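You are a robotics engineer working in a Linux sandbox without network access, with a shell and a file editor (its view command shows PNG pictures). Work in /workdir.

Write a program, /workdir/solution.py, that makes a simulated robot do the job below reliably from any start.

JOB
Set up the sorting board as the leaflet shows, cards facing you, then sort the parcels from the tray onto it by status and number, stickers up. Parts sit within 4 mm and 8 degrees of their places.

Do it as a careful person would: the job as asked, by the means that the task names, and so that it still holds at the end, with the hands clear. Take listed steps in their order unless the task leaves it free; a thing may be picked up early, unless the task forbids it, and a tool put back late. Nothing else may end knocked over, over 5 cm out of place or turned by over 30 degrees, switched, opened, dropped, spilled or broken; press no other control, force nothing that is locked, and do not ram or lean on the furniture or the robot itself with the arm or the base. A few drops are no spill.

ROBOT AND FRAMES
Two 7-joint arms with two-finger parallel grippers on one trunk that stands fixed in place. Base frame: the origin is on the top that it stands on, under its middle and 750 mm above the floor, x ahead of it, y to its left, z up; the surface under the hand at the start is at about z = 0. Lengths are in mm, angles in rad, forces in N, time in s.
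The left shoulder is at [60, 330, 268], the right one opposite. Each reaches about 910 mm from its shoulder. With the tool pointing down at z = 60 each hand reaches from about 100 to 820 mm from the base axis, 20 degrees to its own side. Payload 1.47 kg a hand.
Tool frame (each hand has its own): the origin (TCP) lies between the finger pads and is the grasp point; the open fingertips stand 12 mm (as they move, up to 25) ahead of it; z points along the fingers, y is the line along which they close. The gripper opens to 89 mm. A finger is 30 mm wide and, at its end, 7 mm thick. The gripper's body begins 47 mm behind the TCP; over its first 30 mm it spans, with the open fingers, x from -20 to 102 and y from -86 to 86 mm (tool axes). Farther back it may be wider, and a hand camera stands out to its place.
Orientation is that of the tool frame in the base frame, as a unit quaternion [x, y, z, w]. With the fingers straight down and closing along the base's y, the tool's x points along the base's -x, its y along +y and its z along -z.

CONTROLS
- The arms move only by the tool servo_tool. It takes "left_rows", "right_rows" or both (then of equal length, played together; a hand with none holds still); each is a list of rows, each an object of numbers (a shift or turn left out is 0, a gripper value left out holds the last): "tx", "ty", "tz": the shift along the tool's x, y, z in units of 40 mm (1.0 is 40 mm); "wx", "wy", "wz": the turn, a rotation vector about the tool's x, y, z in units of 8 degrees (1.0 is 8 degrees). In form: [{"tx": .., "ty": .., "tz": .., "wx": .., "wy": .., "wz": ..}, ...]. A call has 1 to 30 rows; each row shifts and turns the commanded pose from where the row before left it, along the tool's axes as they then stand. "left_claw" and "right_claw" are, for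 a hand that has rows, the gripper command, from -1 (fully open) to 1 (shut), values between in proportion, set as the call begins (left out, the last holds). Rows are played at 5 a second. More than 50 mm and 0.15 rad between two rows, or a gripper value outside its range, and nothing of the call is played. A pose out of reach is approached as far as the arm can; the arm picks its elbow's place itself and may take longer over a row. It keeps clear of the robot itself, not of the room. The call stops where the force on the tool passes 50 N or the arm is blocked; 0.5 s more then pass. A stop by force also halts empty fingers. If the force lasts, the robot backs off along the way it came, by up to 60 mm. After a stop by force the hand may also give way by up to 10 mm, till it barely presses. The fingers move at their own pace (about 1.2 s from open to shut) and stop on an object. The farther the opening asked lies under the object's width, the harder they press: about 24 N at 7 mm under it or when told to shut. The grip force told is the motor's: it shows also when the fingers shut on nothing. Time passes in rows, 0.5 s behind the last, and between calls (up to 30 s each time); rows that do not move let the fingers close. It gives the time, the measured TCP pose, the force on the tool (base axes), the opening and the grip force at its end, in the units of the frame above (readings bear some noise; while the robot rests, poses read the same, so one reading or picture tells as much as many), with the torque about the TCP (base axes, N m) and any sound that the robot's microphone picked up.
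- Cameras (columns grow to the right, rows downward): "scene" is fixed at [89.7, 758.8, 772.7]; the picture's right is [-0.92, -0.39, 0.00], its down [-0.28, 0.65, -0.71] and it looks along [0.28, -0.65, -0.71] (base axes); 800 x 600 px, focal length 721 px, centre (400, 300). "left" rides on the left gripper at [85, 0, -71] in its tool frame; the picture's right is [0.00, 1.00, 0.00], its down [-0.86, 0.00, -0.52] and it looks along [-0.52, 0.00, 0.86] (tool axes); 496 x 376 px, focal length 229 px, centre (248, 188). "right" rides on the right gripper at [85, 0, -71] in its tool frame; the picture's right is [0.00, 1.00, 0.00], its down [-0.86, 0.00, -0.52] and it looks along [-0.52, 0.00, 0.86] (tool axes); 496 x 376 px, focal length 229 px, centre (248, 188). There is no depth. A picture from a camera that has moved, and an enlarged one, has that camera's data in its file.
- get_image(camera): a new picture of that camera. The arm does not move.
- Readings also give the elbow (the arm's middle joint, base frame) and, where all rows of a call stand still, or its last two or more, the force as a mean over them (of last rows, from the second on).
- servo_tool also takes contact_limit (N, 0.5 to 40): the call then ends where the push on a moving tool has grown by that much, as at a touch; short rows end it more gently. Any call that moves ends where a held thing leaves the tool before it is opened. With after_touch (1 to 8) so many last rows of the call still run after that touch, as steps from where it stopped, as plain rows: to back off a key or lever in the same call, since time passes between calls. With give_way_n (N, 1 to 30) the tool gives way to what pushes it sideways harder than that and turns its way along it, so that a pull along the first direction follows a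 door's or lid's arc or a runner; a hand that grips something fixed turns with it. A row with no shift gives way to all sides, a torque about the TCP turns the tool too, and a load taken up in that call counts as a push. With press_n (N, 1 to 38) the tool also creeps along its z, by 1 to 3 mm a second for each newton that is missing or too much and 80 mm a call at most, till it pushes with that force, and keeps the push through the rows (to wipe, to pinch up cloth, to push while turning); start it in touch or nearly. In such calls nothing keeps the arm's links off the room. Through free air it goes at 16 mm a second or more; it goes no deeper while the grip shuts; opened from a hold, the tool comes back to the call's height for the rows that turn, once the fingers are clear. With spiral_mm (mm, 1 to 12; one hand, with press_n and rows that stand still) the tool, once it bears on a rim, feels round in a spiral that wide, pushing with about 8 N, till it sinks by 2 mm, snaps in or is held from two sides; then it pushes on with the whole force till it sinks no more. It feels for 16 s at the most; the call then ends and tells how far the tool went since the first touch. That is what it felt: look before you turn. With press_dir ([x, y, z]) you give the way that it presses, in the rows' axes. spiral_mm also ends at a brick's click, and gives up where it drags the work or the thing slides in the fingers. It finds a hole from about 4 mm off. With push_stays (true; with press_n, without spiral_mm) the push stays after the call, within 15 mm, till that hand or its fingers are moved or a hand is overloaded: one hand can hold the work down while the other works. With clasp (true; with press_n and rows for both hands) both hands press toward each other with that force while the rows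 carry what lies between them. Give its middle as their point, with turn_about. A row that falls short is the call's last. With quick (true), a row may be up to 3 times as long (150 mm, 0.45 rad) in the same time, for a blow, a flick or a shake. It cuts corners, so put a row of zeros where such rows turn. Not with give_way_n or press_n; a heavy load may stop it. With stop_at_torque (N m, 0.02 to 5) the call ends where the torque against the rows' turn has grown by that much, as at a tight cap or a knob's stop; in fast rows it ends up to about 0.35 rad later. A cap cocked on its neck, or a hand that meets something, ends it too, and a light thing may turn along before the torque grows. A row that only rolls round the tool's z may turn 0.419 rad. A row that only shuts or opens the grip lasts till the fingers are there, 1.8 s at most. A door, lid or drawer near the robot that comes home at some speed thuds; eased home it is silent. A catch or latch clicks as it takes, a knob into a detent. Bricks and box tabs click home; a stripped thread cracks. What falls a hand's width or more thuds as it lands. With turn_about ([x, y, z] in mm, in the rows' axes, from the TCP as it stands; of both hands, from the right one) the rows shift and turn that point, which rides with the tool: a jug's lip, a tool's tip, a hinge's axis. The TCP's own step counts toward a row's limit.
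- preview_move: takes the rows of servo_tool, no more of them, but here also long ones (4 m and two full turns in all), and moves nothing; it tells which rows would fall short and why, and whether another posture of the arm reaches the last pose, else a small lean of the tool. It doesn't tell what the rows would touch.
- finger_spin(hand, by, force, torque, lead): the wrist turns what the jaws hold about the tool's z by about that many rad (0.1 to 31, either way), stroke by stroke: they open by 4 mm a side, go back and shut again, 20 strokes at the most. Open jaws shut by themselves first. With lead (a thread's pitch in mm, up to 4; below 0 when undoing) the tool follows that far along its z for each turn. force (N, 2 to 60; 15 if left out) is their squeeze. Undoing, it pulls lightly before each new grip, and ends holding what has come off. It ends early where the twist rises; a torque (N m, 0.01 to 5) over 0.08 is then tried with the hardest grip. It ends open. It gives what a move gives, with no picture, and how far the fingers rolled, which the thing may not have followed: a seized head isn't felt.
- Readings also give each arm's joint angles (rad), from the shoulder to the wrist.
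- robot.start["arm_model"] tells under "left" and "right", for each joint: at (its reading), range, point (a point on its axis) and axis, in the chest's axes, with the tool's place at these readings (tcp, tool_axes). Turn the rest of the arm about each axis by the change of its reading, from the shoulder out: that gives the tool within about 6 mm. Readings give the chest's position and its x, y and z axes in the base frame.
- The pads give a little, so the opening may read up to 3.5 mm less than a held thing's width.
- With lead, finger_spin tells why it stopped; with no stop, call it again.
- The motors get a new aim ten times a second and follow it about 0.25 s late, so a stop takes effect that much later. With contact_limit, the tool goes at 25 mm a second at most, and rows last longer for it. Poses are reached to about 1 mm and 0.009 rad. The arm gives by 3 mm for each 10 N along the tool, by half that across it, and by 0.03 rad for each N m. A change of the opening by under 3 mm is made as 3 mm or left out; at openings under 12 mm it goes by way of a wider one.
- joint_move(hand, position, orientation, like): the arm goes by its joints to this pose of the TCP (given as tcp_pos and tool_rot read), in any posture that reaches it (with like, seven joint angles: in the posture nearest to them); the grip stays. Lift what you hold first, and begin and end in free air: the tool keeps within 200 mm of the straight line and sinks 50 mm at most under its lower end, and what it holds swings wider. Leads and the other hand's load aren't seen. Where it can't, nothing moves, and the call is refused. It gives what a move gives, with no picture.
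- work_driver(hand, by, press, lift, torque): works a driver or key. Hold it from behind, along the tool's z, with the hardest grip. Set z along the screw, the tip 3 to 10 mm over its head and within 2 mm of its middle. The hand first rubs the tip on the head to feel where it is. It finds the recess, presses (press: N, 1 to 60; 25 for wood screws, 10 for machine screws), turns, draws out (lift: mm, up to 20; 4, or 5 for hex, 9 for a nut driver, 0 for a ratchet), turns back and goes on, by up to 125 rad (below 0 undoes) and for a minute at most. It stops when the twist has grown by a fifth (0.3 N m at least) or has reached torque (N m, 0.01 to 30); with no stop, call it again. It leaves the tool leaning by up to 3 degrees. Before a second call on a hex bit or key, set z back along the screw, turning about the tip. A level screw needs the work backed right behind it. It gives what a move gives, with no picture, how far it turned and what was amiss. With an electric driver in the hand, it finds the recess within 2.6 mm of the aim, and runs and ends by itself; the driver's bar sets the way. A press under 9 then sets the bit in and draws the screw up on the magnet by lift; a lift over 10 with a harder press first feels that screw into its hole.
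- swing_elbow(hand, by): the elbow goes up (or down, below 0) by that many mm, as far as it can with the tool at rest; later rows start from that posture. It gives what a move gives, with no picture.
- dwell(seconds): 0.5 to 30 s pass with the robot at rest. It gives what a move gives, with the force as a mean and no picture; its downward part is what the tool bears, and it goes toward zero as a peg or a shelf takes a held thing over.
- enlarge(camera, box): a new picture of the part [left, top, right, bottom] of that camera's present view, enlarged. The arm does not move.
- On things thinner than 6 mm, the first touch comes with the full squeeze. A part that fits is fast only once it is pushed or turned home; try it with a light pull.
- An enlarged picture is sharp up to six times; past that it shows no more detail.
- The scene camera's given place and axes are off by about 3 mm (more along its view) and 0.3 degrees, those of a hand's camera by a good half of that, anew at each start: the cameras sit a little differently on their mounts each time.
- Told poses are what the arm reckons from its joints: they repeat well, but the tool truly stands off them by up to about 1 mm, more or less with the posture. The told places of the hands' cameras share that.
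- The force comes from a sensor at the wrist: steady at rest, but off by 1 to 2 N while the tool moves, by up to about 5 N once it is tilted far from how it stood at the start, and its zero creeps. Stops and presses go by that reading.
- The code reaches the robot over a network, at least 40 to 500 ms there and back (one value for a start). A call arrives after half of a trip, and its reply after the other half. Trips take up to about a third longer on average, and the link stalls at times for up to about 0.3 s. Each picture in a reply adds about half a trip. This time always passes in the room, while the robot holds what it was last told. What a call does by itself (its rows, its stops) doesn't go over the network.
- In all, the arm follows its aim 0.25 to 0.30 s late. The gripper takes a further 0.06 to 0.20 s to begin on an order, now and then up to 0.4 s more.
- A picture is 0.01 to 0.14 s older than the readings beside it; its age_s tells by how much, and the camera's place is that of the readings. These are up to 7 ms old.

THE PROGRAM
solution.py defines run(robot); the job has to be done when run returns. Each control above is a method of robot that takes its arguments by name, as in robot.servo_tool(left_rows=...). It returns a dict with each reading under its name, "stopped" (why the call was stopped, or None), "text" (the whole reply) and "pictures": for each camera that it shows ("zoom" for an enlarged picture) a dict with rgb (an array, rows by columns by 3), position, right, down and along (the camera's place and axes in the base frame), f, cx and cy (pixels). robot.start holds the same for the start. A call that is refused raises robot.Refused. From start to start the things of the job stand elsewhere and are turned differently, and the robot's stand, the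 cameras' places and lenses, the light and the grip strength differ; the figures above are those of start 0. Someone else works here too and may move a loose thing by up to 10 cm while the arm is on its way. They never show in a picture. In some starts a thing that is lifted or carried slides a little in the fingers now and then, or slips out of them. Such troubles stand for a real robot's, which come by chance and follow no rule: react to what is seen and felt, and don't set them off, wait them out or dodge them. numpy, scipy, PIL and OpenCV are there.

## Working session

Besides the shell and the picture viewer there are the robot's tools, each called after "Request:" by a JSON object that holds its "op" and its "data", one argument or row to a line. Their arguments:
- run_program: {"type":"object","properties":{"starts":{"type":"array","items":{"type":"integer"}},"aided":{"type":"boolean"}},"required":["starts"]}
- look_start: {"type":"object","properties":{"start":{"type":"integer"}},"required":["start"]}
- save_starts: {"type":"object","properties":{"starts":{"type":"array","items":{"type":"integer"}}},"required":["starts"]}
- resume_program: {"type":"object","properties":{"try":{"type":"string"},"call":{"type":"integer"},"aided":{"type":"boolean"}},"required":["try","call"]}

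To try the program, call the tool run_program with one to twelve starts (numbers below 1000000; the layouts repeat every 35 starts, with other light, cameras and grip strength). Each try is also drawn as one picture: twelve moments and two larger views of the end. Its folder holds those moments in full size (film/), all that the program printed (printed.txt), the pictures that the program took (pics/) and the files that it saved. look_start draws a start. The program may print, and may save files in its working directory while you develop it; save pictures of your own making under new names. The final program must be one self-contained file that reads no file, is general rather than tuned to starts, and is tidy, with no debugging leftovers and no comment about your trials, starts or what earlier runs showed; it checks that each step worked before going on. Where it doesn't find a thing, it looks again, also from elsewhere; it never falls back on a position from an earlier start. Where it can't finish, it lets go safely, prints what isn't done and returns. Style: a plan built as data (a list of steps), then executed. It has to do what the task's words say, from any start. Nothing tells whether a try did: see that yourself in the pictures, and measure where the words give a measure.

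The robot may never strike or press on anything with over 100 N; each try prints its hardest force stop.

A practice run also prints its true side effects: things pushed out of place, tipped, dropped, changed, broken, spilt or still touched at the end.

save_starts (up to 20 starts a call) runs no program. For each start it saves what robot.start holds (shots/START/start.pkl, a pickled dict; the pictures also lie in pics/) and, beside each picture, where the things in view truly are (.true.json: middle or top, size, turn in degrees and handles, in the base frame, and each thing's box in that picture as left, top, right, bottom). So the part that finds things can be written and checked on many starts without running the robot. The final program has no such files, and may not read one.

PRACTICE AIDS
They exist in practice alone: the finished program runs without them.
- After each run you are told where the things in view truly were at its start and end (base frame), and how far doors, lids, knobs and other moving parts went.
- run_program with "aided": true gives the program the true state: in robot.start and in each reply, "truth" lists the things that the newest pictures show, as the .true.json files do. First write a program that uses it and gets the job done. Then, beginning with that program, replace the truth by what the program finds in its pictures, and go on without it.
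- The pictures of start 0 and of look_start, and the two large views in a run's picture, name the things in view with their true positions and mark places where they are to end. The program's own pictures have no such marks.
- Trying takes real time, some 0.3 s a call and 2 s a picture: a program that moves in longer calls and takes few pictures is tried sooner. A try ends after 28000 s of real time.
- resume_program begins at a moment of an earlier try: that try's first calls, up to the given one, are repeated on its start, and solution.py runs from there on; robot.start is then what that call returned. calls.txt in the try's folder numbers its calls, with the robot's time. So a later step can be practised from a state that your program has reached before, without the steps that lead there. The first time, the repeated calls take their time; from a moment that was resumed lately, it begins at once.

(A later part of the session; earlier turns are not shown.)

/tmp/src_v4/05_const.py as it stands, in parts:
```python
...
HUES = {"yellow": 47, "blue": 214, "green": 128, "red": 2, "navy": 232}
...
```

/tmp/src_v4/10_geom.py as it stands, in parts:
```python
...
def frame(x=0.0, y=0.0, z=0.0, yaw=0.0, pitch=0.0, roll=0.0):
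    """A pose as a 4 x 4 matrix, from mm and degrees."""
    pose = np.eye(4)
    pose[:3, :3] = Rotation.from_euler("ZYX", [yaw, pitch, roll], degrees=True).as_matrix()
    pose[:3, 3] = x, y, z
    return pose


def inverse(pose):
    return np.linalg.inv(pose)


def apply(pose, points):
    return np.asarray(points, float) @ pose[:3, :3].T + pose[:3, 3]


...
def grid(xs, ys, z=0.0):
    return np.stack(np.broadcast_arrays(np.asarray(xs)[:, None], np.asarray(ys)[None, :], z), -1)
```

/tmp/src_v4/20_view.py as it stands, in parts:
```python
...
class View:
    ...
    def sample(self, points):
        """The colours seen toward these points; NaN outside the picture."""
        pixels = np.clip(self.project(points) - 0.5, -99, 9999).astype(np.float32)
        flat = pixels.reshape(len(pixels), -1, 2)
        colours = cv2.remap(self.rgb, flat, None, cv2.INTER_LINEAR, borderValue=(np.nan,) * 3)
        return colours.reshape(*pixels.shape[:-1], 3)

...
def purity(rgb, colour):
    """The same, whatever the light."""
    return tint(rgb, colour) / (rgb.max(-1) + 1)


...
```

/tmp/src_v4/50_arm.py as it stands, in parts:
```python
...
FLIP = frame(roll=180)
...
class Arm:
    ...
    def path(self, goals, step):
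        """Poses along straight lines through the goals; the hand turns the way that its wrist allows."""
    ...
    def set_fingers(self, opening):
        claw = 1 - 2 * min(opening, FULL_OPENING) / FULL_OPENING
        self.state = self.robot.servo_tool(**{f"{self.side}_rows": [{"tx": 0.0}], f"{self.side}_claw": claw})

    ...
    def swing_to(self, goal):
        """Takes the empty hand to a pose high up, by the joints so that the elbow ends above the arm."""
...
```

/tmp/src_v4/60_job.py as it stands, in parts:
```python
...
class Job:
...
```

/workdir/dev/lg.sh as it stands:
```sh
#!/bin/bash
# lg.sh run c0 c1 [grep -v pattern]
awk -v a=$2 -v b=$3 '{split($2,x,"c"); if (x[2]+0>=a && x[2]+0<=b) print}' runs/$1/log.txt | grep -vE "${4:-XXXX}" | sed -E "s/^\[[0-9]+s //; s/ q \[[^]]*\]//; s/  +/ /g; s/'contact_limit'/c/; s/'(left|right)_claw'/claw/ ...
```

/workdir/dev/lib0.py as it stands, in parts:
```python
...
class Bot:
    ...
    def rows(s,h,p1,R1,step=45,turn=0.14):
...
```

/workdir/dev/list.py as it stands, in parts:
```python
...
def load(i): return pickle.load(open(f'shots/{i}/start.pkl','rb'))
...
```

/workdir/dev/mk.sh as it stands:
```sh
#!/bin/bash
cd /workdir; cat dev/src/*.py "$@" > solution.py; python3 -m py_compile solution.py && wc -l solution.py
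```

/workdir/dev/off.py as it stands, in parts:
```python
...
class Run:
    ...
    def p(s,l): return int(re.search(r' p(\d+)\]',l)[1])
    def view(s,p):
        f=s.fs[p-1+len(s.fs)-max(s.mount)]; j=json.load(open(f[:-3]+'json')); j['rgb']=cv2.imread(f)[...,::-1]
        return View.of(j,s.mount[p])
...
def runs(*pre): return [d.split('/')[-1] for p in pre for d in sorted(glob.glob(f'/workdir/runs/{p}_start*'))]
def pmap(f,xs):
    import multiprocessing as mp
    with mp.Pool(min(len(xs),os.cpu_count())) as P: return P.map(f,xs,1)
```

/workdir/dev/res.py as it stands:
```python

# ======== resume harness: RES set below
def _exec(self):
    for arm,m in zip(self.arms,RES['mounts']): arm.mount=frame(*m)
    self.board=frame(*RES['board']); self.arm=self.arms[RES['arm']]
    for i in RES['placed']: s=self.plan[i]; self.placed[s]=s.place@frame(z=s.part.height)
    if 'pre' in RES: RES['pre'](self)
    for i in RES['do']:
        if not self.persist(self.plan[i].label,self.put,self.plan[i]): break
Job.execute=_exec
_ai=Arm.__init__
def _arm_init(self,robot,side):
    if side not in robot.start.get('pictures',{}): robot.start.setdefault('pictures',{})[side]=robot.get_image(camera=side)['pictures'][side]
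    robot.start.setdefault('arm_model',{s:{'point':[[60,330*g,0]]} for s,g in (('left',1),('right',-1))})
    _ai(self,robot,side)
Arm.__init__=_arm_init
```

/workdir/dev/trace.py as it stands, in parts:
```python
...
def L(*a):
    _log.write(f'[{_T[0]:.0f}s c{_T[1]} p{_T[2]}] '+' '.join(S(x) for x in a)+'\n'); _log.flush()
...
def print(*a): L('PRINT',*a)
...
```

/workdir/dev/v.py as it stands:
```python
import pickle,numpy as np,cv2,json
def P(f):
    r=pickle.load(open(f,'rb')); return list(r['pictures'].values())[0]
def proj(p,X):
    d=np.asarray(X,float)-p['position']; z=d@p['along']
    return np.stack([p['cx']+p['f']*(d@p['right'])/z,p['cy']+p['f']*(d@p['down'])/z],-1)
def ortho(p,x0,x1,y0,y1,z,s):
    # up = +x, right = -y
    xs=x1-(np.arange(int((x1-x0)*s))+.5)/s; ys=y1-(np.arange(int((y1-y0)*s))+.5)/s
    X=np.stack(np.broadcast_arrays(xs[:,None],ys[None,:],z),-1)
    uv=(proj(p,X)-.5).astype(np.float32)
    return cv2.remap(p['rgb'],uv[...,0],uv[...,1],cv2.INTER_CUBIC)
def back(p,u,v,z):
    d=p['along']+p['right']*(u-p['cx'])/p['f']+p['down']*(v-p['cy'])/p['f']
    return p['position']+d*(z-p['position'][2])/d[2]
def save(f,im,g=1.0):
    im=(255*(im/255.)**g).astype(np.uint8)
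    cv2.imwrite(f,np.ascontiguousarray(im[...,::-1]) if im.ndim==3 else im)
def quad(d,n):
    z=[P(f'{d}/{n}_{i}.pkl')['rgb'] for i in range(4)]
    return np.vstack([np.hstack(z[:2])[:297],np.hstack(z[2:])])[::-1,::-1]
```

```bash
cd /workdir; grep -vE "fit" runs/029_start134/log.txt | cut -c1-260; cat runs/028_start134/printed.txt | head -3; ls runs/028_start134/pics | tail -3
```

```text
[0s c2 p2] >> put  yellow parcel 3
[605s c3 p2]       . j l 0  <348.2 404.0 387.9 0.0 -15.7 -0.2> F [-0.9  0.8  0.1] w 88.70 0 q [  -0.3   -0.8   -0.     2.3    0.1    1.4   -0.3 -110.   279.   507. ]
[605s c6 p5]    find  yellow parcel 3 -> (yellow parcel 3, <199.4 292.0 45.4 -0.3 0.1 0.0>)
[605s c6 p5]    choose_grip  yellow parcel 3 <199.4 292.0 45.4 -0.3 0.1 0.0> -> (3.55, right, <0.0 0.0 -8.0 0.0 0.0 0.0>, 0)
[607s c7 p5]       . j l 0  <350.2 450.6 359.8 -0.2 -0.2 -0.1> F [-0.4  0.5 -0.4] w 88.70 0 q [ -0.4  -0.6  -0.    2.2  -0.    1.5  -0.4 -40.  290.  545. ]
[612s c8 p5]       . s r 20  <197.0 291.3 134.4 -0.3 0.1 0.1> F [-0.3  0.2  0.4] w 88.70 0 q [   0.9    0.7    0.6    1.4   -0.4    1.2    1.6  174.  -127.   454. ]
[613s c9 p5]       . s r 2  <199.5 292.1 97.3 -0.3 0.1 -0.0> F [-0.3 -0.1  0.2] w 88.70 0 q [   0.9    0.8    0.6    1.4   -0.5    1.1    1.6  178.  -120.   443. ]
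[615s c11 p6]       . s r 1 {'right_claw': -0.44} <199.4 292.3 97.8 -0.2 0.1 0.1> F [-0.2  0.1  0.3] w 63.90 0 q [   0.9    0.8    0.6    1.4   -0.5    1.1    1.6  178.  -120.   443. ]
[616s c12 p6]       . s r 2  <197.8 294.5 83.2 0.2 0.1 -0.3> F [-0.1  0.1  0.5] w 63.90 0 q [   1.     0.8    0.6    1.4   -0.5    1.1    1.6  179.  -114.   435. ]
[619s c13 p6]       . s r 9 {'contact_limit': 6} <196.9 294.7 45.6 -0.2 0.1 0.1> F [-0.1  0.2  0.4] w 63.90 0 q [   1.     0.9    0.5    1.4   -0.5    1.     1.6  182.  -107.   423. ]
[621s c14 p6]       . s r 1 {'right_claw': 1.0} <197.0 294.7 45.8 -0.2 0.1 0.1> F [-0.3  0.   0.5] w 49.10 27 q [   1.     0.9    0.5    1.4   -0.5    1.     1.6  182.  -107.   423. ]
[621s c14 p6]    pick  yellow parcel 3 <199.4 292.0 45.4 -0.3 0.1 0.0> <0.0 0.0 -8.0 0.0 0.0 0.0> -> <197.2 294.2 53.6 -0.1 0.0 0.0>
[622s c15 p6]       . s r 6  <196.6 293.8 147.3 -0.2 0.1 0.1> F [-0.1  0.2 -0.6] w 49.10 27 q [   1.     0.7    0.6    1.3   -0.4    1.2    1.6  168.  -127.   457. ]
[623s c16 p6]       . s r 10  <196.8 294.0 147.4 -0.2 0.1 0.1> F [ 0.   0.1 -0.3] w 49.10 27 q [   1.     0.7    0.6    1.3   -0.4    1.2    1.6  168.  -127.   457. ] right hand out of reach, approached as far as the arm can: row 1 (row 1: the arm would meet t
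[628s c18 p7]       . s r 19  <357.6 6.8 148.9 2.7 -0.2 0.2> F [0.1 0.3 0. ] w 49.10 28 q [   0.2    0.     0.6    2.2   -0.     0.9    0.8  105.  -288.   559. ]
[632s c20 p8]       . s r 13  <191.8 150.2 148.2 3.2 0.3 0.1> F [-0.2  0.3 -0.4] w 48.80 28 q [   0.6    0.2    0.8    2.1   -0.2    0.9    1.4  131.  -240.   543. ]
[632s c21 p9]    in_hand yellow parcel 3 <0.2 -0.5 7.8 0.1 -0.1 -0.1> -> <-0.2 0.0 7.9 0.0 -0.2 0.0>
[634s c22 p9]       . s r 2  <192.9 149.6 119.2 3.2 0.3 0.2> F [-0.1 -0.1 -0.1] w 48.80 27 q [   0.6    0.3    0.8    2.1   -0.3    0.9    1.4  147.  -232.   535. ]
[637s c23 p9]       . s r 12 {'contact_limit': 6} <192.7 148.9 66.1 3.2 -0.2 -0.1> F [-0.3  0.2 -0.1] w 48.80 27 q [   0.6    0.4    0.7    2.1   -0.4    0.7    1.5  166.  -210.   519. ]
[639s c24 p9]       . s r 12 {'contact_limit': 4} <193.2 150.1 56.1 3.2 0.1 -0.3> F [-0.4 -0.2  0.5] w 48.80 28 q [   0.7    0.4    0.7    2.1   -0.4    0.7    1.5  171.  -204.   514. ] stopped in row 9 (right hand): TOUCH; the commanded pose now lies on the r
[639s c24 p9]    lower  <192.8 149.6 57.1 3.2 0.2 0.0> 9 -> -0.95
[640s c25 p9]       . s r 1 {'right_claw': -0.28} <193.2 150.1 56.1 3.2 0.1 -0.3> F [-0.3  0.2  0.4] w 56.80 0 q [   0.7    0.4    0.7    2.1   -0.4    0.7    1.5  171.  -204.   514. ]
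[642s c26 p9]       . s r 4  <193.0 149.6 133.9 3.2 0.1 -0.3> F [-0.3  0.3  0.2] w 56.80 0 q [   0.6    0.3    0.8    2.1   -0.3    0.9    1.4  139.  -235.   539. ]
[643s c27 p9]       . s r 1 {'right_claw': -1.0} <192.8 149.8 134.8 3.2 0.3 -0.2> F [-0.2  0.1  0.2] w 88.70 0 q [   0.6    0.3    0.8    2.1   -0.2    0.9    1.4  139.  -235.   539. ]
[644s c28 p9]       . s r 2  <192.9 149.6 219.7 3.2 0.3 -0.1> F [-0.3  0.1  0.3] w 88.70 0 q [   0.5    0.1    0.8    1.9   -0.1    1.1    1.3  108.  -257.   553. ]
[646s c29 p9]       . j r 0  <144.1 149.6 300.7 0.1 -23.8 -0.1> F [-0.3  0.3  0.5] w 88.70 0 q [   1.3    0.     0.2    1.9   -0.4    1.3    1.7   60.  -275.   561. ]
[646s c32 p12]    inspect yellow parcel 3 True <2.1 1.1 -2.8 0.1 -0.0 -0.0> board <295.6 4.9 0.0 3.2 0.0 0.0> sticker <-15.7 0.6 0.0 0.7 0.0 0.0>
[646s c32 p12] END real 68.88 cpu 3.44 08:15:23 {'get_image': array([4., 4., 0.]), 'joint_move': array([  3.,   7., 609.]), 'enlarge': array([8., 8., 0.]), 'servo_tool': array([17., 47., 37.])}
red card: stopped in row 5 (right hand): the held thing left the tool; the commanded pose is now the measured one
yellow parcel 3: the right arm doesn't reach
yellow parcel 3: the right arm doesn't reach
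733_zoom.png
738_zoom.json
738_zoom.png
```

```bash
cd /workdir; grep -E "out of reach" runs/029_start134/log.txt | cut -c170-600; grep -hE "out of reach" runs/0{10,12,13,14,15,16,17,18}_*/log.txt | sed -E 's/.*(out of reach.*)/\1/' | sed -E 's/[0-9]+/N/g' | cut -c1-260 | sort | uniq -c | sort -rn | head -20; grep -E "would meet" runs/0{13,14,15,16,17,18}_*/log.txt | sed -E 's/ F \[.*q / /; s/out of reach, approached as far as the arm can//' | cut -c1-290 | head -20
```

```text
ght hand out of reach, approached as far as the arm can: row 1 (row 1: the arm would meet the other arm; short by 20.0 mm and 0.0 rad)
     28 out of reach, approached as far as the arm can: row N (row N: joint N at its end (N is at the shoulder); short by N.N mm and N.N rad)
      9 out of reach, approached as far as the arm can: row N (row N: the arm would meet the other arm; short by N.N mm and N.N rad)
      5 out of reach, approached as far as the arm can: row N (row N: joint N, N at its end (N is at the shoulder); short by N.N mm and N.N rad)']
      4 out of reach, approached as far as the arm can: row N (row N: the arm would meet the robot's body; short by N.N mm and N.N rad)"]
      4 out of reach, approached as far as the arm can: row N (row N: the arm would meet the robot's body; short by N.N mm and N.N rad)
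      2 out of reach, approached as far as the arm can: row N (row N: the arm would meet the other arm; short by N.N mm and N.N rad) stops so far: N, the hardest at N N
      2 out of reach, approached as far as the arm can: row N (row N: joint N at its end (N is at the shoulder); short by N.N mm and N.N rad)']
      1 out of reach, approached as far as the arm can: row N (row N: the arm is stretched; short by N.N mm and N.N rad)']
      1 out of reach, approached as far as the arm can: row N (row N: the arm is stretched; short by N.N mm and N.N rad) the left forearm leant on something, up to N N stops so far: N
      1 out of reach, approached as far as the arm can: row N (row N: the arm is stretched; short by N.N mm and N.N rad) stops so far: N
runs/013_start11/log.txt:[130s c77 p23]       . s r 16  <39.2 -25.1 296.1 2.1 -23.5 0.4> [ 0.8 -0.9  0.8  2.4  0.2  1.4  1.3] right hand : row 14 (row 14: the arm would meet the robot's body; short by 5.0 mm and 0.052 rad)
runs/013_start11/log.txt:[1210s c780 p265]       . s l 10  <43.0 -22.7 301.0 -0.1 -23.9 -0.1> [ 2.6 -0.5 -0.6  2.2 -0.6  1.6  2.2] left hand : row 8 (row 8: the arm would meet the robot's body; short by 7.0 mm and 0.0 rad)
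runs/013_start14/log.txt:[952s c603 p201]       . s l 16  <174.7 -229.1 140.8 -1.1 0.2 -0.0> [ 2.1  0.6 -0.9  1.7  0.5  1.1  1. ] left hand : row 14 (row 14: the arm would meet the other arm; short by 5.0 mm and 0.0 rad)
runs/013_start29/log.txt:[127s c76 p22]       . s r 27  <216.7 200.0 155.7 159.9 -2.8 0.1> [ 1.   0.4  0.3  1.8 -0.1  1.  -1.5] right hand : row 4 (row 4: the arm would meet the other arm; short by 5.0 mm and 0.105 rad)
runs/015_start7/log.txt:[1038s c680 p230]       . s l 23  <189.8 -200.3 145.7 -0.1 -0.1 -0.2> [  0.9   0.4   0.4   1.9  -0.2   1.    1.5 130.  197.  525. ] left hand : row 20 (row 20: the arm would meet the other arm; short by 18.0 mm and 0.0 rad)
runs/015_start7/log.txt:[1058s c692 p232]       . s l 5  <195.8 -237.7 300.8 0.4 -21.9 -0.1> [  1.2   0.3   0.4   1.5  -0.5   1.4   1.6  97.  189.  527. ] left hand : row 3 (row 3: the arm would meet the other arm; short by 4.0 mm and 0.035 rad)
runs/016_start59/log.txt:[1416s c814 p356]       . s l 23  <188.8 -200.2 143.1 -1.3 -0.1 -0.2> [  0.9   0.4   0.5   1.9  -0.2   1.    1.5 135.  198.  524. ] left hand : row 20 (row 20: the arm would meet the other arm; short by 20.0 mm and 0.0 rad) stops so far: 9, the hardest at 68 N
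runs/016_start59/log.txt:[1440s c826 p358]       . s l 5  <195.0 -241.9 301.7 0.1 -21.5 -0.1> [  1.2   0.4   0.4   1.4  -0.5   1.4   1.6 100.  185.  525. ] left hand : row 3 (row 3: the arm would meet the other arm; short by 5.0 mm and 0.035 rad) stops so far: 9, the hardest at 68 N
runs/016_start81/log.txt:[128s c74 p22]       . s r 16  <37.7 -24.4 301.0 3.2 -23.2 -0.4> [   0.5   -1.1    0.9    2.3    0.4    1.5    1.1 -178.  -424.   421. ] right hand : row 14 (row 14: the arm would meet the robot's body; short by 2.0 mm and 0.052 rad)
runs/016_start81/log.txt:[346s c213 p70]       . s r 2  <130.6 135.0 160.5 2.3 -0.0 0.2> [   0.5    0.1    1.     2.2   -0.1    0.9    1.5  103.  -260.   554. ] right hand : row 1 (row 1: the arm would meet the other arm; short by 17.0 mm and 0.0 rad)
runs/016_start81/log.txt:[1034s c629 p213]       . s l 10  <52.2 -22.7 302.8 -0.1 -23.9 0.0> [  1.   -0.5   0.7   2.2  -0.1   1.3   1.6 -29.  404.  542. ] left hand : row 8 (row 8: the arm would meet the robot's body; short by 15.0 mm and 0.0 rad)
runs/018_start112/log.txt:[1037s c658 p221]       . s l 23  <190.5 -202.5 143.2 -0.2 -0.3 0.0> [  0.8   0.4   0.5   1.8  -0.2   1.    1.5 142.  196.  521. ] left hand : row 20 (row 20: the arm would meet the other arm; short by 15.0 mm and 0.0 rad)
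runs/018_start112/log.txt:[1057s c670 p223]       . s l 5  <195.4 -236.3 300.6 -0.2 -22.0 -0.1> [  1.1   0.3   0.5   1.5  -0.6   1.4   1.7 103.  191.  528. ] left hand : row 3 (row 3: the arm would meet the other arm; short by 4.0 mm and 0.035 rad)
runs/018_start59/log.txt:[1069s c557 p181]       . s l 23  <189.7 -202.5 139.8 -1.5 0.0 0.5> [  0.9   0.4   0.5   1.8  -0.2   1.    1.5 141.  194.  520. ] left hand : row 20 (row 20: the arm would meet the other arm; short by 20.0 mm and 0.0 rad)
runs/018_start59/log.txt:[1095s c570 p183]       . s l 6  <193.8 -242.0 300.9 -0.1 -21.7 0.4> [  0.9   0.4   0.8   1.4  -0.7   1.5   1.7 128.  182.  517. ] left hand : row 4 (row 4: the arm would meet the other arm; short by 5.0 mm and 0.052 rad)
```

```bash
cd /workdir; ls runs/028_start134/film; python3 - <<'E'
import pickle,json
s=pickle.load(open('shots/0/start.pkl','rb'))
print(json.dumps(s['arm_model']['left']))
print([k for k in s])
E
```

```text
00_0s.png
01_39s.png
02_78s.png
03_116s.png
04_168s.png
05_234s.png
06_332s.png
07_461s.png
08_634s.png
09_743s.png
10_871s.png
11_973s.png
{"at": [0.50283, 0.01379, 0.0829, 1.9614, -0.00314, 1.16955, -2.55411], "range": [[-3.05433, 3.05433], [-2.02458, 2.05949], [-3.05433, 3.05433], [-0.05236, 3.15905], [-3.05433, 3.05433], [-1.65806, 3.10669], [-3.05433, 3.05433]], "point": [[60.0, 330.0, 0.0], [60.0, 330.0, 0.0], [63.5, 328.1, 293.0], [107.3, 299.0, 292.3], [395.1, 108.1, 228.8], [395.1, 108.1, 228.8], [458.2, 66.3, 131.6]], "axis": [[0.0, 0.0, -1.0], [0.4819, 0.8762, 0.0], [-0.012, 0.0066, -0.9999], [0.5527, 0.8334, -0.0011], [-0.7659, 0.5085, 0.3934], [0.5538, 0.8327, 0.0018], [0.0015, -0.0032, 1.0]], "slides": [false, false, false, false, false, false, false], "tcp": [458.0, 66.8, -18.2], "tool_axes": [[-1.0, -0.0007, 0.0015],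 [-0.0007, 1.0, 0.0032], [-0.0015, 0.0032, -1.0]]}
['stopped', 'text', 't', 'left_tcp_pos', 'left_tool_rot', 'left_force', 'left_wrist_torque', 'left_gripper_width', 'left_finger_force', 'left_joint angles', 'left_elbow', 'right_tcp_pos', 'right_tool_rot', 'right_force', 'right_wrist_torque', 'right_gripper_width', 'right_finger_force', 'right_joint angles', 'right_elbow', 'chest position', 'chest axes', 'pictures', 'arm_model']
```

```bash
cd /workdir; cat > dev/probe.py <<'E'

def _exec(self):
    import re
    rob=self.robot
    def rows_for(arm,goals,step):
        poses=[arm.pose]+goals; rows=[]
        for b,a in zip(poses,poses[1:]):
            ch=inverse(b@FLIP)@a@FLIP
            v=[*ch[:3,3]/40,*Rotation.from_matrix(ch[:3,:3]).as_rotvec(degrees=True)/8]
            rows.append(dict(zip(("tx","ty","tz","wx","wy","wz"),map(float,v))))
        return rows
    for arm,other in ((self.right,self.left),(self.left,self.right)):
        for park in ((350,450,360),(250,560,360)):
            self.park(arm)
            other.swing_to(frame(park[0],other.sign*park[1],park[2]))
            arm.swing_to(frame(330,other.sign*60,230)); arm.set_fingers(64)
            sx,sy=other.shoulder[:2]
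            for z in (45,100,150):
                out=[]
                for ang in (-90,-70,-50,-30,-10,10):
                    d=np.array([np.cos(np.radians(ang)),other.sign*np.sin(np.radians(ang))])
                    g=[frame(*(other.shoulder[:2]+r*d),z) for r in (260,*range(225,80,-5))]
                    t=rob.r.preview_move(**{arm.side+'_rows':rows_for(arm,g,0)})['text']
                    m=re.search(r'row (\d+)',t)
                    if z==45 and ang==-30: L(t[:400])
                    out.append((230-5*(int(m.group(1))-1),'O' if 'other arm' in t else 'B' if 'body' in t else 'S') if m else None)
                L('ZONE',arm.side,park,z,out)
Job.execute=_exec
E
cat > dev/r.py <<'E'
RES={}
E
dev/mk.sh dev/trace.py dev/res.py dev/r.py dev/probe.py
python3 - <<'E'
import json,glob,numpy as np
for s in range(35):
    fs=glob.glob(f'/workdir/shots/{s}/pics/*.true.json')
    P=set();B=None
    for f in fs:
        d=json.load(open(f)); d=d if isinstance(d,list) else d.get('things',d)
        for t in d:
            c=t.get('centre') or t.get('middle')
            if 'parcel' in t['name']: P.add(tuple(c[:2]))
            if 'board' in t['name']: B=c
    if P: 
        P=np.array(list(P)); print(s,B,'parcels x',P[:,0].min(),P[:,0].max(),'y',P[:,1].min(),P[:,1].max())
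E
```

```text
1385 solution.py
0 [324.0, -96.0, 16.0] parcels x 249.0 461.0 y 193.0 427.0
1 [356.0, -2.0, 16.0] parcels x 249.0 461.0 y 293.0 527.0
2 [276.0, -1.0, 16.0] parcels x 249.0 468.0 y 293.0 527.0
3 [317.0, 1.0, 16.0] parcels x 249.0 461.0 y 293.0 527.0
4 [360.0, 11.0, 16.0] parcels x 249.0 461.0 y 293.0 527.0
5 [370.0, 7.0, 16.0] parcels x 249.0 461.0 y 293.0 527.0
6 [310.0, 28.0, 16.0] parcels x 249.0 656.0 y 293.0 527.0
7 [336.0, -187.0, 16.0] parcels x 249.0 461.0 y 93.0 327.0
8 [348.0, 8.0, 16.0] parcels x 249.0 461.0 y 293.0 527.0
9 [360.0, 0.0, 16.0] parcels x 249.0 461.0 y 293.0 527.0
10 [349.0, 52.0, 16.0] parcels x 249.0 461.0 y 343.0 577.0
11 [285.0, -5.0, 16.0] parcels x 249.0 461.0 y 293.0 527.0
12 [371.0, 2.0, 16.0] parcels x 249.0 476.0 y 293.0 527.0
13 [321.0, 57.0, 16.0] parcels x 249.0 461.0 y 343.0 577.0
14 [326.0, -186.0, 16.0] parcels x 249.0 564.0 y 93.0 327.0
15 [369.0, -94.0, 16.0] parcels x 249.0 461.0 y 193.0 427.0
16 [350.0, 5.0, 16.0] parcels x 249.0 461.0 y 293.0 527.0
17 [358.0, 59.0, 16.0] parcels x 249.0 461.0 y 343.0 577.0
18 [374.0, -98.0, 16.0] parcels x 249.0 461.0 y 193.0 427.0
19 [319.0, -91.0, 16.0] parcels x 249.0 461.0 y 193.0 427.0
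20 [366.0, -190.0, 16.0] parcels x 249.0 461.0 y 93.0 327.0
21 [355.0, -50.0, 16.0] parcels x 249.0 461.0 y 243.0 477.0
22 [332.0, 5.0, 16.0] parcels x 249.0 461.0 y 293.0 527.0
23 [374.0, 1.0, 16.0] parcels x 249.0 461.0 y 293.0 527.0
24 [335.0, -194.0, 16.0] parcels x 249.0 461.0 y 93.0 327.0
25 [327.0, 7.0, 16.0] parcels x 249.0 559.0 y 293.0 527.0
26 [291.0, -43.0, 16.0] parcels x 249.0 461.0 y 243.0 477.0
27 [324.0, 55.0, 16.0] parcels x 199.0 411.0 y 343.0 577.0
28 [376.0, 4.0, 16.0] parcels x 249.0 564.0 y 293.0 527.0
29 [298.0, 4.0, 16.0] parcels x 199.0 411.0 y 293.0 527.0
30 [364.0, -94.0, 16.0] parcels x 249.0 461.0 y 193.0 427.0
31 [348.0, 2.0, 16.0] parcels x 249.0 461.0 y 293.0 527.0
32 [346.0, -99.0, 16.0] parcels x 249.0 461.0 y 193.0 427.0
33 [353.0, 2.0, 16.0] parcels x 249.0 461.0 y 293.0 527.0
34 [354.0, -39.0, 16.0] parcels x 249.0 461.0 y 243.0 477.0
```

Request:
{"op": "resume_program", "data": {
  "try": "028_start134",
  "call": 429
}}

```text
start 134: the program ran to its end; ended at 638 s after 90 calls; force stops 0; side effects: none; picture: runs/030_start134/film.png
truly, at the start (base frame, mm): sorting board middle [298.0, 4.0, 16.0], turned -87.0 degrees; short divider middle [297.0, -268.0, 31.0], turned -91.0 degrees; short divider middle [297.0, -302.0, 31.0], turned -91.0 degrees; short divider middle [296.0, -336.0, 31.0], turned -91.0 degrees; short divider middle [296.0, -370.0, 31.0], turned -91.0 degrees; short divider middle [295.0, -404.0, 31.0], turned -91.0 degrees; lane card middle [501.0, -383.0, 43.0], turned -91.0 degrees; lane card middle [464.0, -295.0, 43.0], turned -91.0 degrees; lane card middle [502.0, -295.0, 43.0], turned -91.0 degrees; lane card middle [463.0, -383.0, 43.0], turned -91.0 degrees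; small parcel middle [411.0, 293.0, 25.0], turned -91.0 degrees; small parcel middle [199.0, 449.0, 22.0], turned -86.0 degrees; small parcel middle [199.0, 293.0, 28.0], turned -91.0 degrees; small parcel middle [411.0, 371.0, 25.0], turned -94.0 degrees; small parcel middle [411.0, 527.0, 21.0], turned -93.0 degrees; small parcel middle [305.0, 449.0, 27.0], turned -88.0 degrees
truly, at the end (base frame, mm): sorting board middle [298.0, 4.0, 16.0], turned -87.0 degrees; short divider middle [274.0, 204.0, 37.0], turned -87.0 degrees; short divider middle [280.0, 104.0, 37.0], turned -87.0 degrees; short divider middle [285.0, 4.0, 37.0], turned -87.0 degrees; short divider middle [291.0, -96.0, 37.0], turned -87.0 degrees; short divider middle [297.0, -197.0, 37.0], turned -87.0 degrees; lane card middle [435.0, 162.0, 49.0], turned -87.0 degrees; lane card middle [440.0, 62.0, 49.0], turned -87.0 degrees; lane card middle [446.0, -40.0, 49.0], turned -86.0 degrees; lane card middle [452.0, -140.0, 49.0], turned -87.0 degrees; small parcel middle [361.0, 157.0, 35.0], turned -87.0 degrees; small parcel middle [278.0, 152.0, 32.0], turned -88.0 degrees; small parcel middle [199.0, 293.0, 28.0], turned -91.0 degrees; small parcel middle [411.0, 371.0, 25.0], turned -94.0 degrees; small parcel middle [411.0, 527.0, 21.0], turned -93.0 degrees; small parcel middle [305.0, 449.0, 27.0], turned -88.0 degrees
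```

```bash
cd /workdir; grep -vE "fit" runs/030_start134/log.txt | sed -E 's/ F \[[^]]*\]//' | cut -c1-330
```

```text
[603s c3 p2]       . j r 0  <350.1 -449.9 359.9 -0.2 -0.2 0.0> w 88.70 0 q [  -0.4   -0.6   -0.     2.2   -0.     1.5   -0.4  -41.  -290.   545. ]
[606s c4 p2]       . j l 0  <349.7 449.6 359.9 0.0 0.0 -0.0> w 88.70 0 q [ -0.4  -0.6  -0.    2.2  -0.    1.5  -0.4 -40.  289.  545. ]
[608s c5 p2]       . j r 0  <330.0 60.0 229.8 -0.1 -0.2 0.0> w 88.70 0 q [   0.8    0.     0.1    2.    -0.     1.1    1.    93.  -284.   560. ]
[610s c6 p2]       . s r 1 {'right_claw': -0.44} <330.1 59.9 229.8 -0.2 -0.2 0.0> w 63.90 0 q [   0.8    0.     0.1    2.    -0.     1.1    1.    93.  -284.   560. ]
[610s c6 p2] right hand would fall short: row 19, 20, 21, 22, 23, 24, 25, 26, 27, 28, 29, 30 (row 19: the arm would meet the other arm; short by 5.0 mm and 0.0 rad; no clear posture reaches the last pose from here)
[610s c6 p2] ZONE right (350, 450, 360) 45 ((175, O), (170, O), (160, O), (140, O), (130, B), (230, S))
[610s c6 p2] ZONE right (350, 450, 360) 100 ((180, O), (185, O), (165, O), (135, O), (125, O), (230, S))
[610s c6 p2] ZONE right (350, 450, 360) 150 ((190, O), (180, O), (175, O), (155, O), (135, O), (230, S))
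[614s c7 p2]       . j r 0  <349.5 -450.0 360.5 -0.2 -0.2 0.0> w 63.90 0 q [  -0.4   -0.6   -0.     2.2   -0.     1.5   -0.4  -41.  -289.   545. ]
[615s c8 p2]       . j l 0  <249.7 560.3 359.5 0.1 -0.1 0.1> w 88.70 0 q [ -0.8  -0.6  -0.    2.2  -0.    1.5  -0.9 -23.  239.  539. ]
[618s c9 p2]       . j r 0  <329.8 60.6 230.0 -0.1 -0.2 0.0> w 63.90 0 q [   0.9    0.     0.1    2.    -0.     1.1    1.    93.  -283.   560. ]
[618s c10 p2]       . s r 1 {'right_claw': -0.44} <330.3 60.0 230.0 -0.2 -0.2 0.0> w 63.90 0 q [   0.9    0.     0.1    2.    -0.     1.1    1.    93.  -284.   560. ]
[618s c10 p2] right hand would fall short: row 13, 14, 15, 16, 17, 18, 19, 20, 21, 22, 23, 24, 25, 26, 27, 28, 29, 30 (row 13: the arm would meet the other arm; short by 3.0 mm and 0.0 rad; no clear posture reaches the last pose from here)
[618s c10 p2] ZONE right (250, 560, 360) 45 ((180, O), (175, O), (175, O), (170, O), (155, O), (230, S))
[618s c10 p2] ZONE right (250, 560, 360) 100 ((190, O), (175, O), (175, O), (170, O), (150, O), (230, S))
[618s c10 p2] ZONE right (250, 560, 360) 150 ((200, O), (190, O), (180, O), (190, O), (170, O), (230, S))
[621s c11 p2]       . j l 0  <350.2 411.4 360.3 0.0 0.0 0.2> w 88.70 0 q [ -0.3  -0.6  -0.    2.2  -0.    1.5  -0.3 -56.  299.  541. ]
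[624s c12 p2]       . j r 0  <349.3 -449.9 359.8 -0.1 0.1 -0.0> w 63.90 0 q [  -0.4   -0.5   -0.     2.2   -0.     1.5   -0.4  -40.  -290.   545. ]
[626s c13 p2]       . j l 0  <330.0 -60.6 229.0 0.0 0.0 0.5> w 88.70 0 q [  0.8   0.    0.1   2.   -0.    1.1   1.   94.  282.  560. ]
[627s c14 p2]       . s l 1 {'left_claw': -0.44} <329.9 -60.4 229.8 0.0 0.0 0.2> w 63.90 0 q [  0.8   0.    0.1   2.   -0.    1.1   1.   93.  283.  560. ]
[627s c14 p2] left hand would fall short: row 20, 21, 22, 23, 24, 25, 26, 27, 28, 29, 30 (row 20: the arm would meet the other arm; short by 5.0 mm and 0.0 rad; no clear posture reaches the last pose from here)
[627s c14 p2] ZONE left (350, 450, 360) 45 ((175, O), (170, O), (160, O), (135, O), (125, B), (230, S))
[627s c14 p2] ZONE left (350, 450, 360) 100 ((180, O), (185, O), (165, O), (135, O), (120, O), (230, S))
[627s c14 p2] ZONE left (350, 450, 360) 150 ((190, O), (180, O), (175, O), (155, O), (135, O), (230, S))
[631s c15 p2]       . j l 0  <349.2 411.7 359.6 0.1 0.0 -0.0> w 63.90 0 q [ -0.3  -0.6  -0.    2.2  -0.    1.5  -0.3 -56.  299.  540. ]
[632s c16 p2]       . j r 0  <249.8 -560.2 360.2 -0.1 0.1 -0.0> w 63.90 0 q [  -0.8   -0.6   -0.     2.2   -0.     1.5   -0.9  -23.  -240.   539. ]
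[635s c17 p2]       . j l 0  <331.3 -59.1 230.0 0.0 0.0 0.1> w 63.90 0 q [  0.8   0.    0.1   2.   -0.    1.1   1.   93.  283.  560. ]
[637s c18 p2]       . s l 1 {'left_claw': -0.44} <329.7 -60.3 229.5 0.0 0.0 0.2> w 63.90 0 q [  0.9   0.    0.1   2.   -0.    1.1   1.   93.  283.  560. ]
[637s c18 p2] left hand would fall short: row 14, 15, 16, 17, 18, 19, 20, 21, 22, 23, 24, 25, 26, 27, 28, 29, 30 (row 14: the arm would meet the other arm; short by 7.0 mm and 0.0 rad; no clear posture reaches the last pose from here)
[637s c18 p2] ZONE left (250, 560, 360) 45 ((180, O), (175, O), (175, O), (165, O), (155, O), (230, S))
[637s c18 p2] ZONE left (250, 560, 360) 100 ((190, O), (180, O), (175, O), (165, O), (150, O), (230, S))
[637s c18 p2] ZONE left (250, 560, 360) 150 ((200, O), (190, O), (180, O), (185, O), (170, O), (230, S))
[637s c18 p2] END real 124.76 cpu 0.48 08:18:21 {'get_image': array([2., 1., 0.]), 'joint_move': array([ 12.,  31., 631.]), 'servo_tool': array([4., 9., 5.])}
```

```bash
cd /workdir; W=150 dev/lg.sh 027_start117 116 140 "fit" | head -50; grep -n -E "hand_over|camera_mount" runs/027_start122/log.txt runs/027_start117/log.txt runs/027_start115/log.txt | sed -E 's/\(, , , , , \) <[^>]*>//' | cut -c1-170
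```

```text
c116 p38] . s r 20 <382.6 -231.3 140.8 0 0 -0.3> F [-0.2 0. 0.2] w 0.00 20 heard: thud stopped in row 7 (right hand): the held thing left the tool; th
c116 p38] TRUTH short divider 323 -230 11 89 107 5 278 45
c117 p38] . s r 1 {claw: 0.6} <383 -230.9 141.1 0.1 0 -0.3> F [0.2 0.5 0.3] w 18.00 0
c118 p38] . s r 1 {claw: -1} <383 -230.9 141.1 0.1 0 -0.3> F [0.2 0.5 0.2] w 88.80 0
c118 p38] PRINT divider 3: stopped in row 7 (right hand): the held thing left the tool; the commanded pose is now the measured one
c118 p38] >> put divider 3
c119 p38] . s r 2 <382.3 -230.7 219.1 0 -0.2 -0.2> F [0. 0.7 0.2] w 88.80 0
c120 p38] . j r 0 <308.7 2.3 301.1 0 -24.2 -0.1> F [-0.1 0.2 0.3] w 88.80 0
c123 p41] inspect divider 3 False board <371.1 1.7 0 -1.2 0 0> sticker 
c124 p41] . j r 0 <347.9 -232.1 388.6 -0.1 -16.1 0.1> F [0.1 0.4 0.6] w 88.80 0
c127 p44] find divider -> (fallen divider, <322.5 -231.2 10.7 1.5 -0.1 18.9>)
c127 p44] >> stand_up fallen divider <322.5 -231.2 10.7 1.5 -0.1 18.9>
c127 p44] choose_grip fallen divider <322.5 -231.2 10.7 1.5 -0.1 18.9> -> (0.80, right, <53 0 15.1 0 0 0>, 0)
c128 p44] . s r 8 <374.9 -254.2 134.4 1.7 -0.2 18.8> F [0.1 0.5 0. ] w 88.80 0
c129 p44] . s r 3 <376.6 -253.9 82.1 1.7 -0.2 18.8> F [-0.1 0.4 0.3] w 88.80 0
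c131 p45] . s r 1 {claw: -0.21} <376.4 -253.9 82 1.7 -0.2 18.8> F [-0.2 0.3 0.2] w 54.00 0
c132 p45] . s r 2 <375.7 -250.3 79.7 1.3 -0.6 17.8> F [0.1 0.4 0.1] w 54.00 0
c133 p45] . s r 24 {c: 6} <376.2 -237.3 38.5 1.4 -0.1 17.2> F [0.2 0.5 1.3] w 54.00 0 stopped in row 20 TOUCH
c133 p45] TRUTH short divider 317 -381 30 -89 0 5 278 45
c133 p45] TRUTH short divider 317 -415 30 -89 0 5 278 45
c134 p45] . s r 2 <376.2 -237.4 39.5 1.4 -0.2 17.4> F [0.1 0.4 0. ] w 54.00 0
c135 p45] . s r 1 {claw: 0.06} <376.2 -237.3 39.5 1.4 -0.2 17.4> F [0.1 0.3 0.1] w 42.00 0
c136 p45] . s r 1 {claw: -0.17} <376.2 -237.4 39.5 1.4 -0.2 17.4> F [0.1 0.3 0.1] w 52.00 0
c137 p45] . s r 5 <376.2 -238.8 135.6 1.3 -0.3 17.4> F [0.1 0.2 0.3] w 52.00 0
c138 p45] . s r 1 {claw: -1} <376.2 -238.8 135.4 1.4 -0.2 17.4> F [0.2 0.3 0.2] w 88.80 0
c138 p45] PRINT divider 3: the fingers missed the fallen divider
c138 p45] >> put divider 3
c139 p45] . s r 2 <375.7 -238.1 219.9 1.7 -0.3 17.5> F [ 0.2 0.6 -0.2] w 88.80 0
c140 p45] . j r 0 <309.2 2.7 300.6 0.1 -23.9 -0.2> F [0.2 0.3 0.2] w 88.80 0
runs/027_start122/log.txt:44:[33s c25 p8]    camera_mount  -> (<0.4 0.5 -1.6 0.0 0.1 -0.1>, <357.8 57.6 -0.0 -2.3 0.0 0.0>)
runs/027_start122/log.txt:69:[72s c48 p16]    camera_mount  -> (<1.2 -0.1 0.6 -0.0 0.1 0.1>, <356.7 59.6 0.0 -2.0 0.0 0.0>)
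runs/027_start122/log.txt:440:[428s c283 p85] >> hand_over  fallen yellow card
runs/027_start117/log.txt:44:[32s c25 p8]    camera_mount  -> (<-1.3 -0.3 1.3 0.1 0.0 0.3>, <369.9 2.4 0.0 -1.0 0.0 0.0>)
runs/027_start117/log.txt:69:[68s c48 p16]    camera_mount  -> (<1.0 0.8 1.4 -0.1 -0.1 -0.0>, <371.4 1.8 0.0 -1.1 0.0 0.0>)
runs/027_start115/log.txt:44:[39s c25 p8]    camera_mount  -> (<-1.0 -0.3 -0.7 0.0 -0.0 -0.1>, <349.6 49.2 -0.0 0.3 0.0 0.0>)
runs/027_start115/log.txt:69:[80s c48 p16]    camera_mount  -> (<0.6 -1.3 3.5 -0.0 0.0 0.0>, <349.3 52.7 0.1 0.1 0.0 0.0>)
runs/027_start115/log.txt:655:[656s c393 p118] >> hand_over  fallen divider
```

```bash
cd /workdir; cat dev/off.py dev/mp.py | head -90
```

```text
import sys,glob,time,pickle,re,json,os; sys.path.insert(0,'/workdir/dev')
from v import save
exec(''.join(open(f).read() for f in sorted(glob.glob('/workdir/dev/src/*.py'))))
np.set_printoptions(suppress=True,precision=2,linewidth=200)
def S(x): return 'None' if x is None else '<'+' '.join(f'{v:.1f}' for v in [*x[:3,3],*Rotation.from_matrix(x[:3,:3]).as_euler('ZYX',degrees=True)])+'>'
def poses(l): return [frame(*map(float,x.split())) for x in re.findall(r'<([-\d. ]+)>',l)]
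class Run:
    def __init__(s,d):
        s.d=d; s.fs=sorted([f for f in glob.glob(f'/workdir/runs/{d}/pics/*.png') if not f.split('/')[-1].startswith('000')],key=lambda f:int(f.split('/')[-1].split('_')[0]))
        s.lines=[l for l in open(f'/workdir/runs/{d}/log.txt') if l[0]=='[']; s.mount={}; s.hand={}; m={'l':np.eye(4),'r':np.eye(4)}; h='l'; hp=None
        k=re.search(r'RES=dict\(mounts=(\[.*?\])',open(f'/workdir/runs/{d}/solution.py').read())
        if k: m=dict(zip('lr',[frame(*x) for x in eval(k[1])]))
        for l in s.lines:
            p=s.p(l)
            for q in range(max(s.mount,default=0)+1,p+1): s.mount[q]=m[h]; s.hand[q]=hp
            k=re.search(r'\. [sj] (\w) ',l)
            if k: h=k[1]; hp=poses(l)[0]
            if 'camera_mount' in l and '->' in l: m[h]=poses(l.split('->')[1])[0]
    def p(s,l): return int(re.search(r' p(\d+)\]',l)[1])
    def view(s,p):
        f=s.fs[p-1+len(s.fs)-max(s.mount)]; j=json.load(open(f[:-3]+'json')); j['rgb']=cv2.imread(f)[...,::-1]
        return View.of(j,s.mount[p])
    def grep(s,pat): return [(s.p(l),l) for l in s.lines if re.search(pat,l)]
def mont(ims,cols,f='/workdir/dev/a.png',g=.8):
    ims=[np.clip(i,0,255) for i in ims]; ims+=[ims[0]*0]*(-len(ims)%cols)
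    save(f,np.vstack([np.hstack(ims[i:i+cols]) for i in range(0,len(ims),cols)]),g)
def pano(R,p):
    u,l=R.view(p),R.view(p+1); return replace(u,rgb=np.vstack([u.rgb,l.rgb]))
def runs(*pre): return [d.split('/')[-1] for p in pre for d in sorted(glob.glob(f'/workdir/runs/{p}_start*'))]
def pmap(f,xs):
    import multiprocessing as mp
    with mp.Pool(min(len(xs),os.cpu_count())) as P: return P.map(f,xs,1)
import sys; from off import *
# usage: mp.py cols run:p run:p ...
ims=[]
for a in sys.argv[2:]:
    d,ps=a.split(':'); R=Run(d if '_' in d else runs(d)[0])
    for p in ps.split(','):
        im=cv2.resize(R.view(int(p)).rgb,(496,376)); cv2.putText(im,d.split('start')[-1]+':'+p,(4,18),0,.6,(255,255,0),2); ims.append(im)
mont(ims,int(sys.argv[1]))
```

```bash
cd /workdir; W=170 dev/lg.sh 027_start122 283 296 "TRUTH" | grep -E "fit|pick|in_hand|>>"; grep -h -A14 ">> hand_over" runs/027_start12[0-3]/log.txt | grep -E "hand_over| fit " | cut -c1-170; grep -l "hand_over  fallen [a-z]* card" runs/*/log.txt; cd dev; python3 mp.py 2 027_start122:86,87
```

```text
c283 p85] pick fallen yellow card <473.7 -120.4 54.3 101.9 23.5 5.4> <24 0 8.8 0 0 0> -> <473.9 -120.3 54.1 102 23.4 5.6>
c283 p85] >> hand_over fallen yellow card
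c286 p86] in_hand fallen yellow card <-24 3.9 -14.3 0.6 0.2 1.1> -> <-24 0 -14.3 0 0 0>
c288 p87] fit <350 24.7 244.7 180 0 45> -> (<351.7 26 243.5 -176.6 -3.4 44.9>, ([3 0 9 5]))
c295 p88] in_hand fallen yellow card <-24 0 -14.3 0 0 0> -> <-24 0 -14.3 0 0 0>
[290s c189 p65] >> hand_over  fallen divider
[304s c194 p67]    fit <350.0 15.9 235.9 180.0 0.0 45.0> -> (<352.4 15.7 236.2 179.7 0.3 45.0>, ([ 3  0 15 14]))
[428s c283 p85] >> hand_over  fallen yellow card
[442s c288 p87]    fit <350.0 24.7 244.7 180.0 0.0 45.0> -> (<351.7 26.0 243.5 -176.6 -3.4 44.9>, ([3 0 9 5]))
runs/027_start122/log.txt
```

View /workdir/dev/a.png

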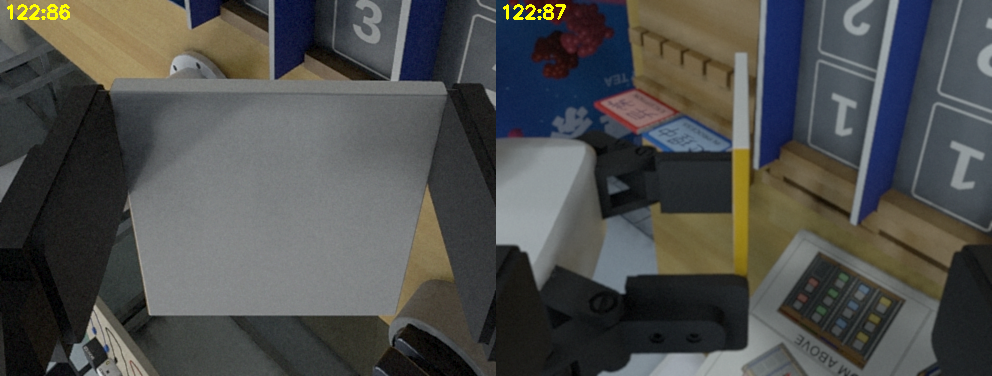

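```bash
cd /workdir; W=170 dev/lg.sh 027_start122 296 312 "TRUTH" | grep -E "fit|pick|in_hand|>>"; cd dev; python3 mp.py 2 027_start122:89,90
```

```text
c297 p89] fit <350 24.7 244.7 0 0 -45> -> (<350.3 27.7 241.8 -0.1 -0.1 -45>, ([ 2 0 1 24]))
c301 p89] pick yellow card <350 24.7 244.7 0 0 -45> <24 0 -8 0 0 0> -> <350.3 27.7 241.8 -0.1 -0.1 -45>
c305 p89] >> put_back yellow card <343.1 9.6 84.3 -92 0 0>
c307 p90] bfit <342.9 11 173.7 -91.8 0.4 0.3> -> <341.3 5.8 162 -91.7 10.5 0.4> [0 3 8 8] [1 3 8 8]
c307 p90] in_hand yellow card <-25 2 8.2 -0.4 -0.1 0> -> NONE
c312 p90] >> put yellow card
```

View /workdir/dev/a.png

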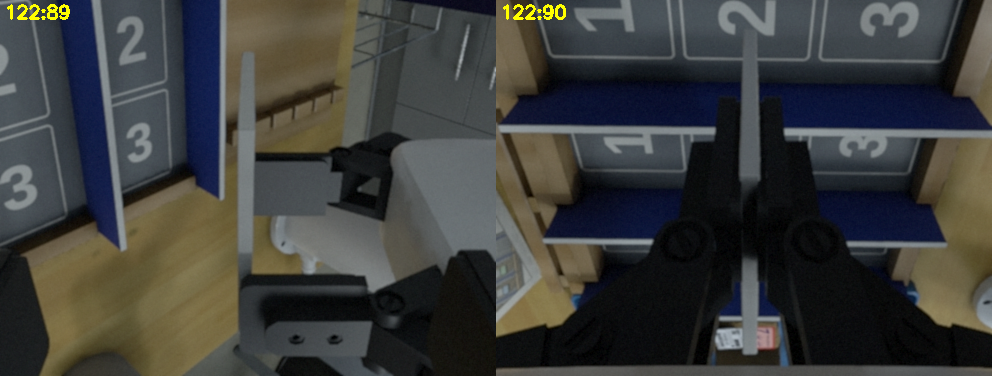

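```bash
cd /workdir/dev; cat > /tmp/t.py <<'E'
import sys; sys.path.insert(0,'/workdir/dev')
from off import *
def f(d):
    R=Run(d); out=[]; last=None
    for l in R.lines:
        if '    fit ' in l: last=l
        m=re.search(r'   pick  (\w+) ?(card)? <',l)
        if m and (m[2] or m[1]=='divider'):
            col=m[1] if m[2] else 'navy'
            pose=poses(last)[1]; sup=list(map(int,re.search(r'\[([ \d]+)\]\)',last)[1].split()))
            v=R.view(R.p(last))
            pu=np.median(purity(np.nan_to_num(v.sample(apply(pose,grid(np.arange(-35,36,5),[0])))),col))
            out.append((col,pu,min(sup[2:]),sum(sup[2:])))
    return out
rs=sum(pmap(f,runs('014','015','016','017','018')),[])
for c in HUES:
    a=np.array([r[1:] for r in rs if r[0]==c]); print(c,len(a),np.percentile(a,[0,2,10,50,98,100],axis=0).T)
E
python3 /tmp/t.py
```

```text
yellow 35 [[ 0.71  0.72  0.74  0.77  0.8   0.8 ]
 [24.   24.   24.   24.   24.   24.  ]
 [48.   48.   48.   48.   48.   48.  ]]
blue 35 [[ 0.58  0.58  0.61  0.63  0.67  0.68]
 [20.   20.68 23.   24.   24.   24.  ]
 [44.   44.68 47.   48.   48.   48.  ]]
green 35 [[ 0.47  0.48  0.49  0.56  0.63  0.63]
 [16.   16.68 18.4  24.   24.   24.  ]
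 [40.   40.68 42.4  48.   48.   48.  ]]
red 35 [[ 0.67  0.67  0.68  0.72  0.76  0.76]
 [ 8.    9.36 15.4  23.   24.   24.  ]
 [32.   33.36 39.4  47.   48.   48.  ]]
navy 204 [[ 0.    0.    0.    0.    0.06  0.06]
 [21.   21.   22.   24.   24.   24.  ]
 [42.   43.06 46.   48.   48.   48.  ]]
```

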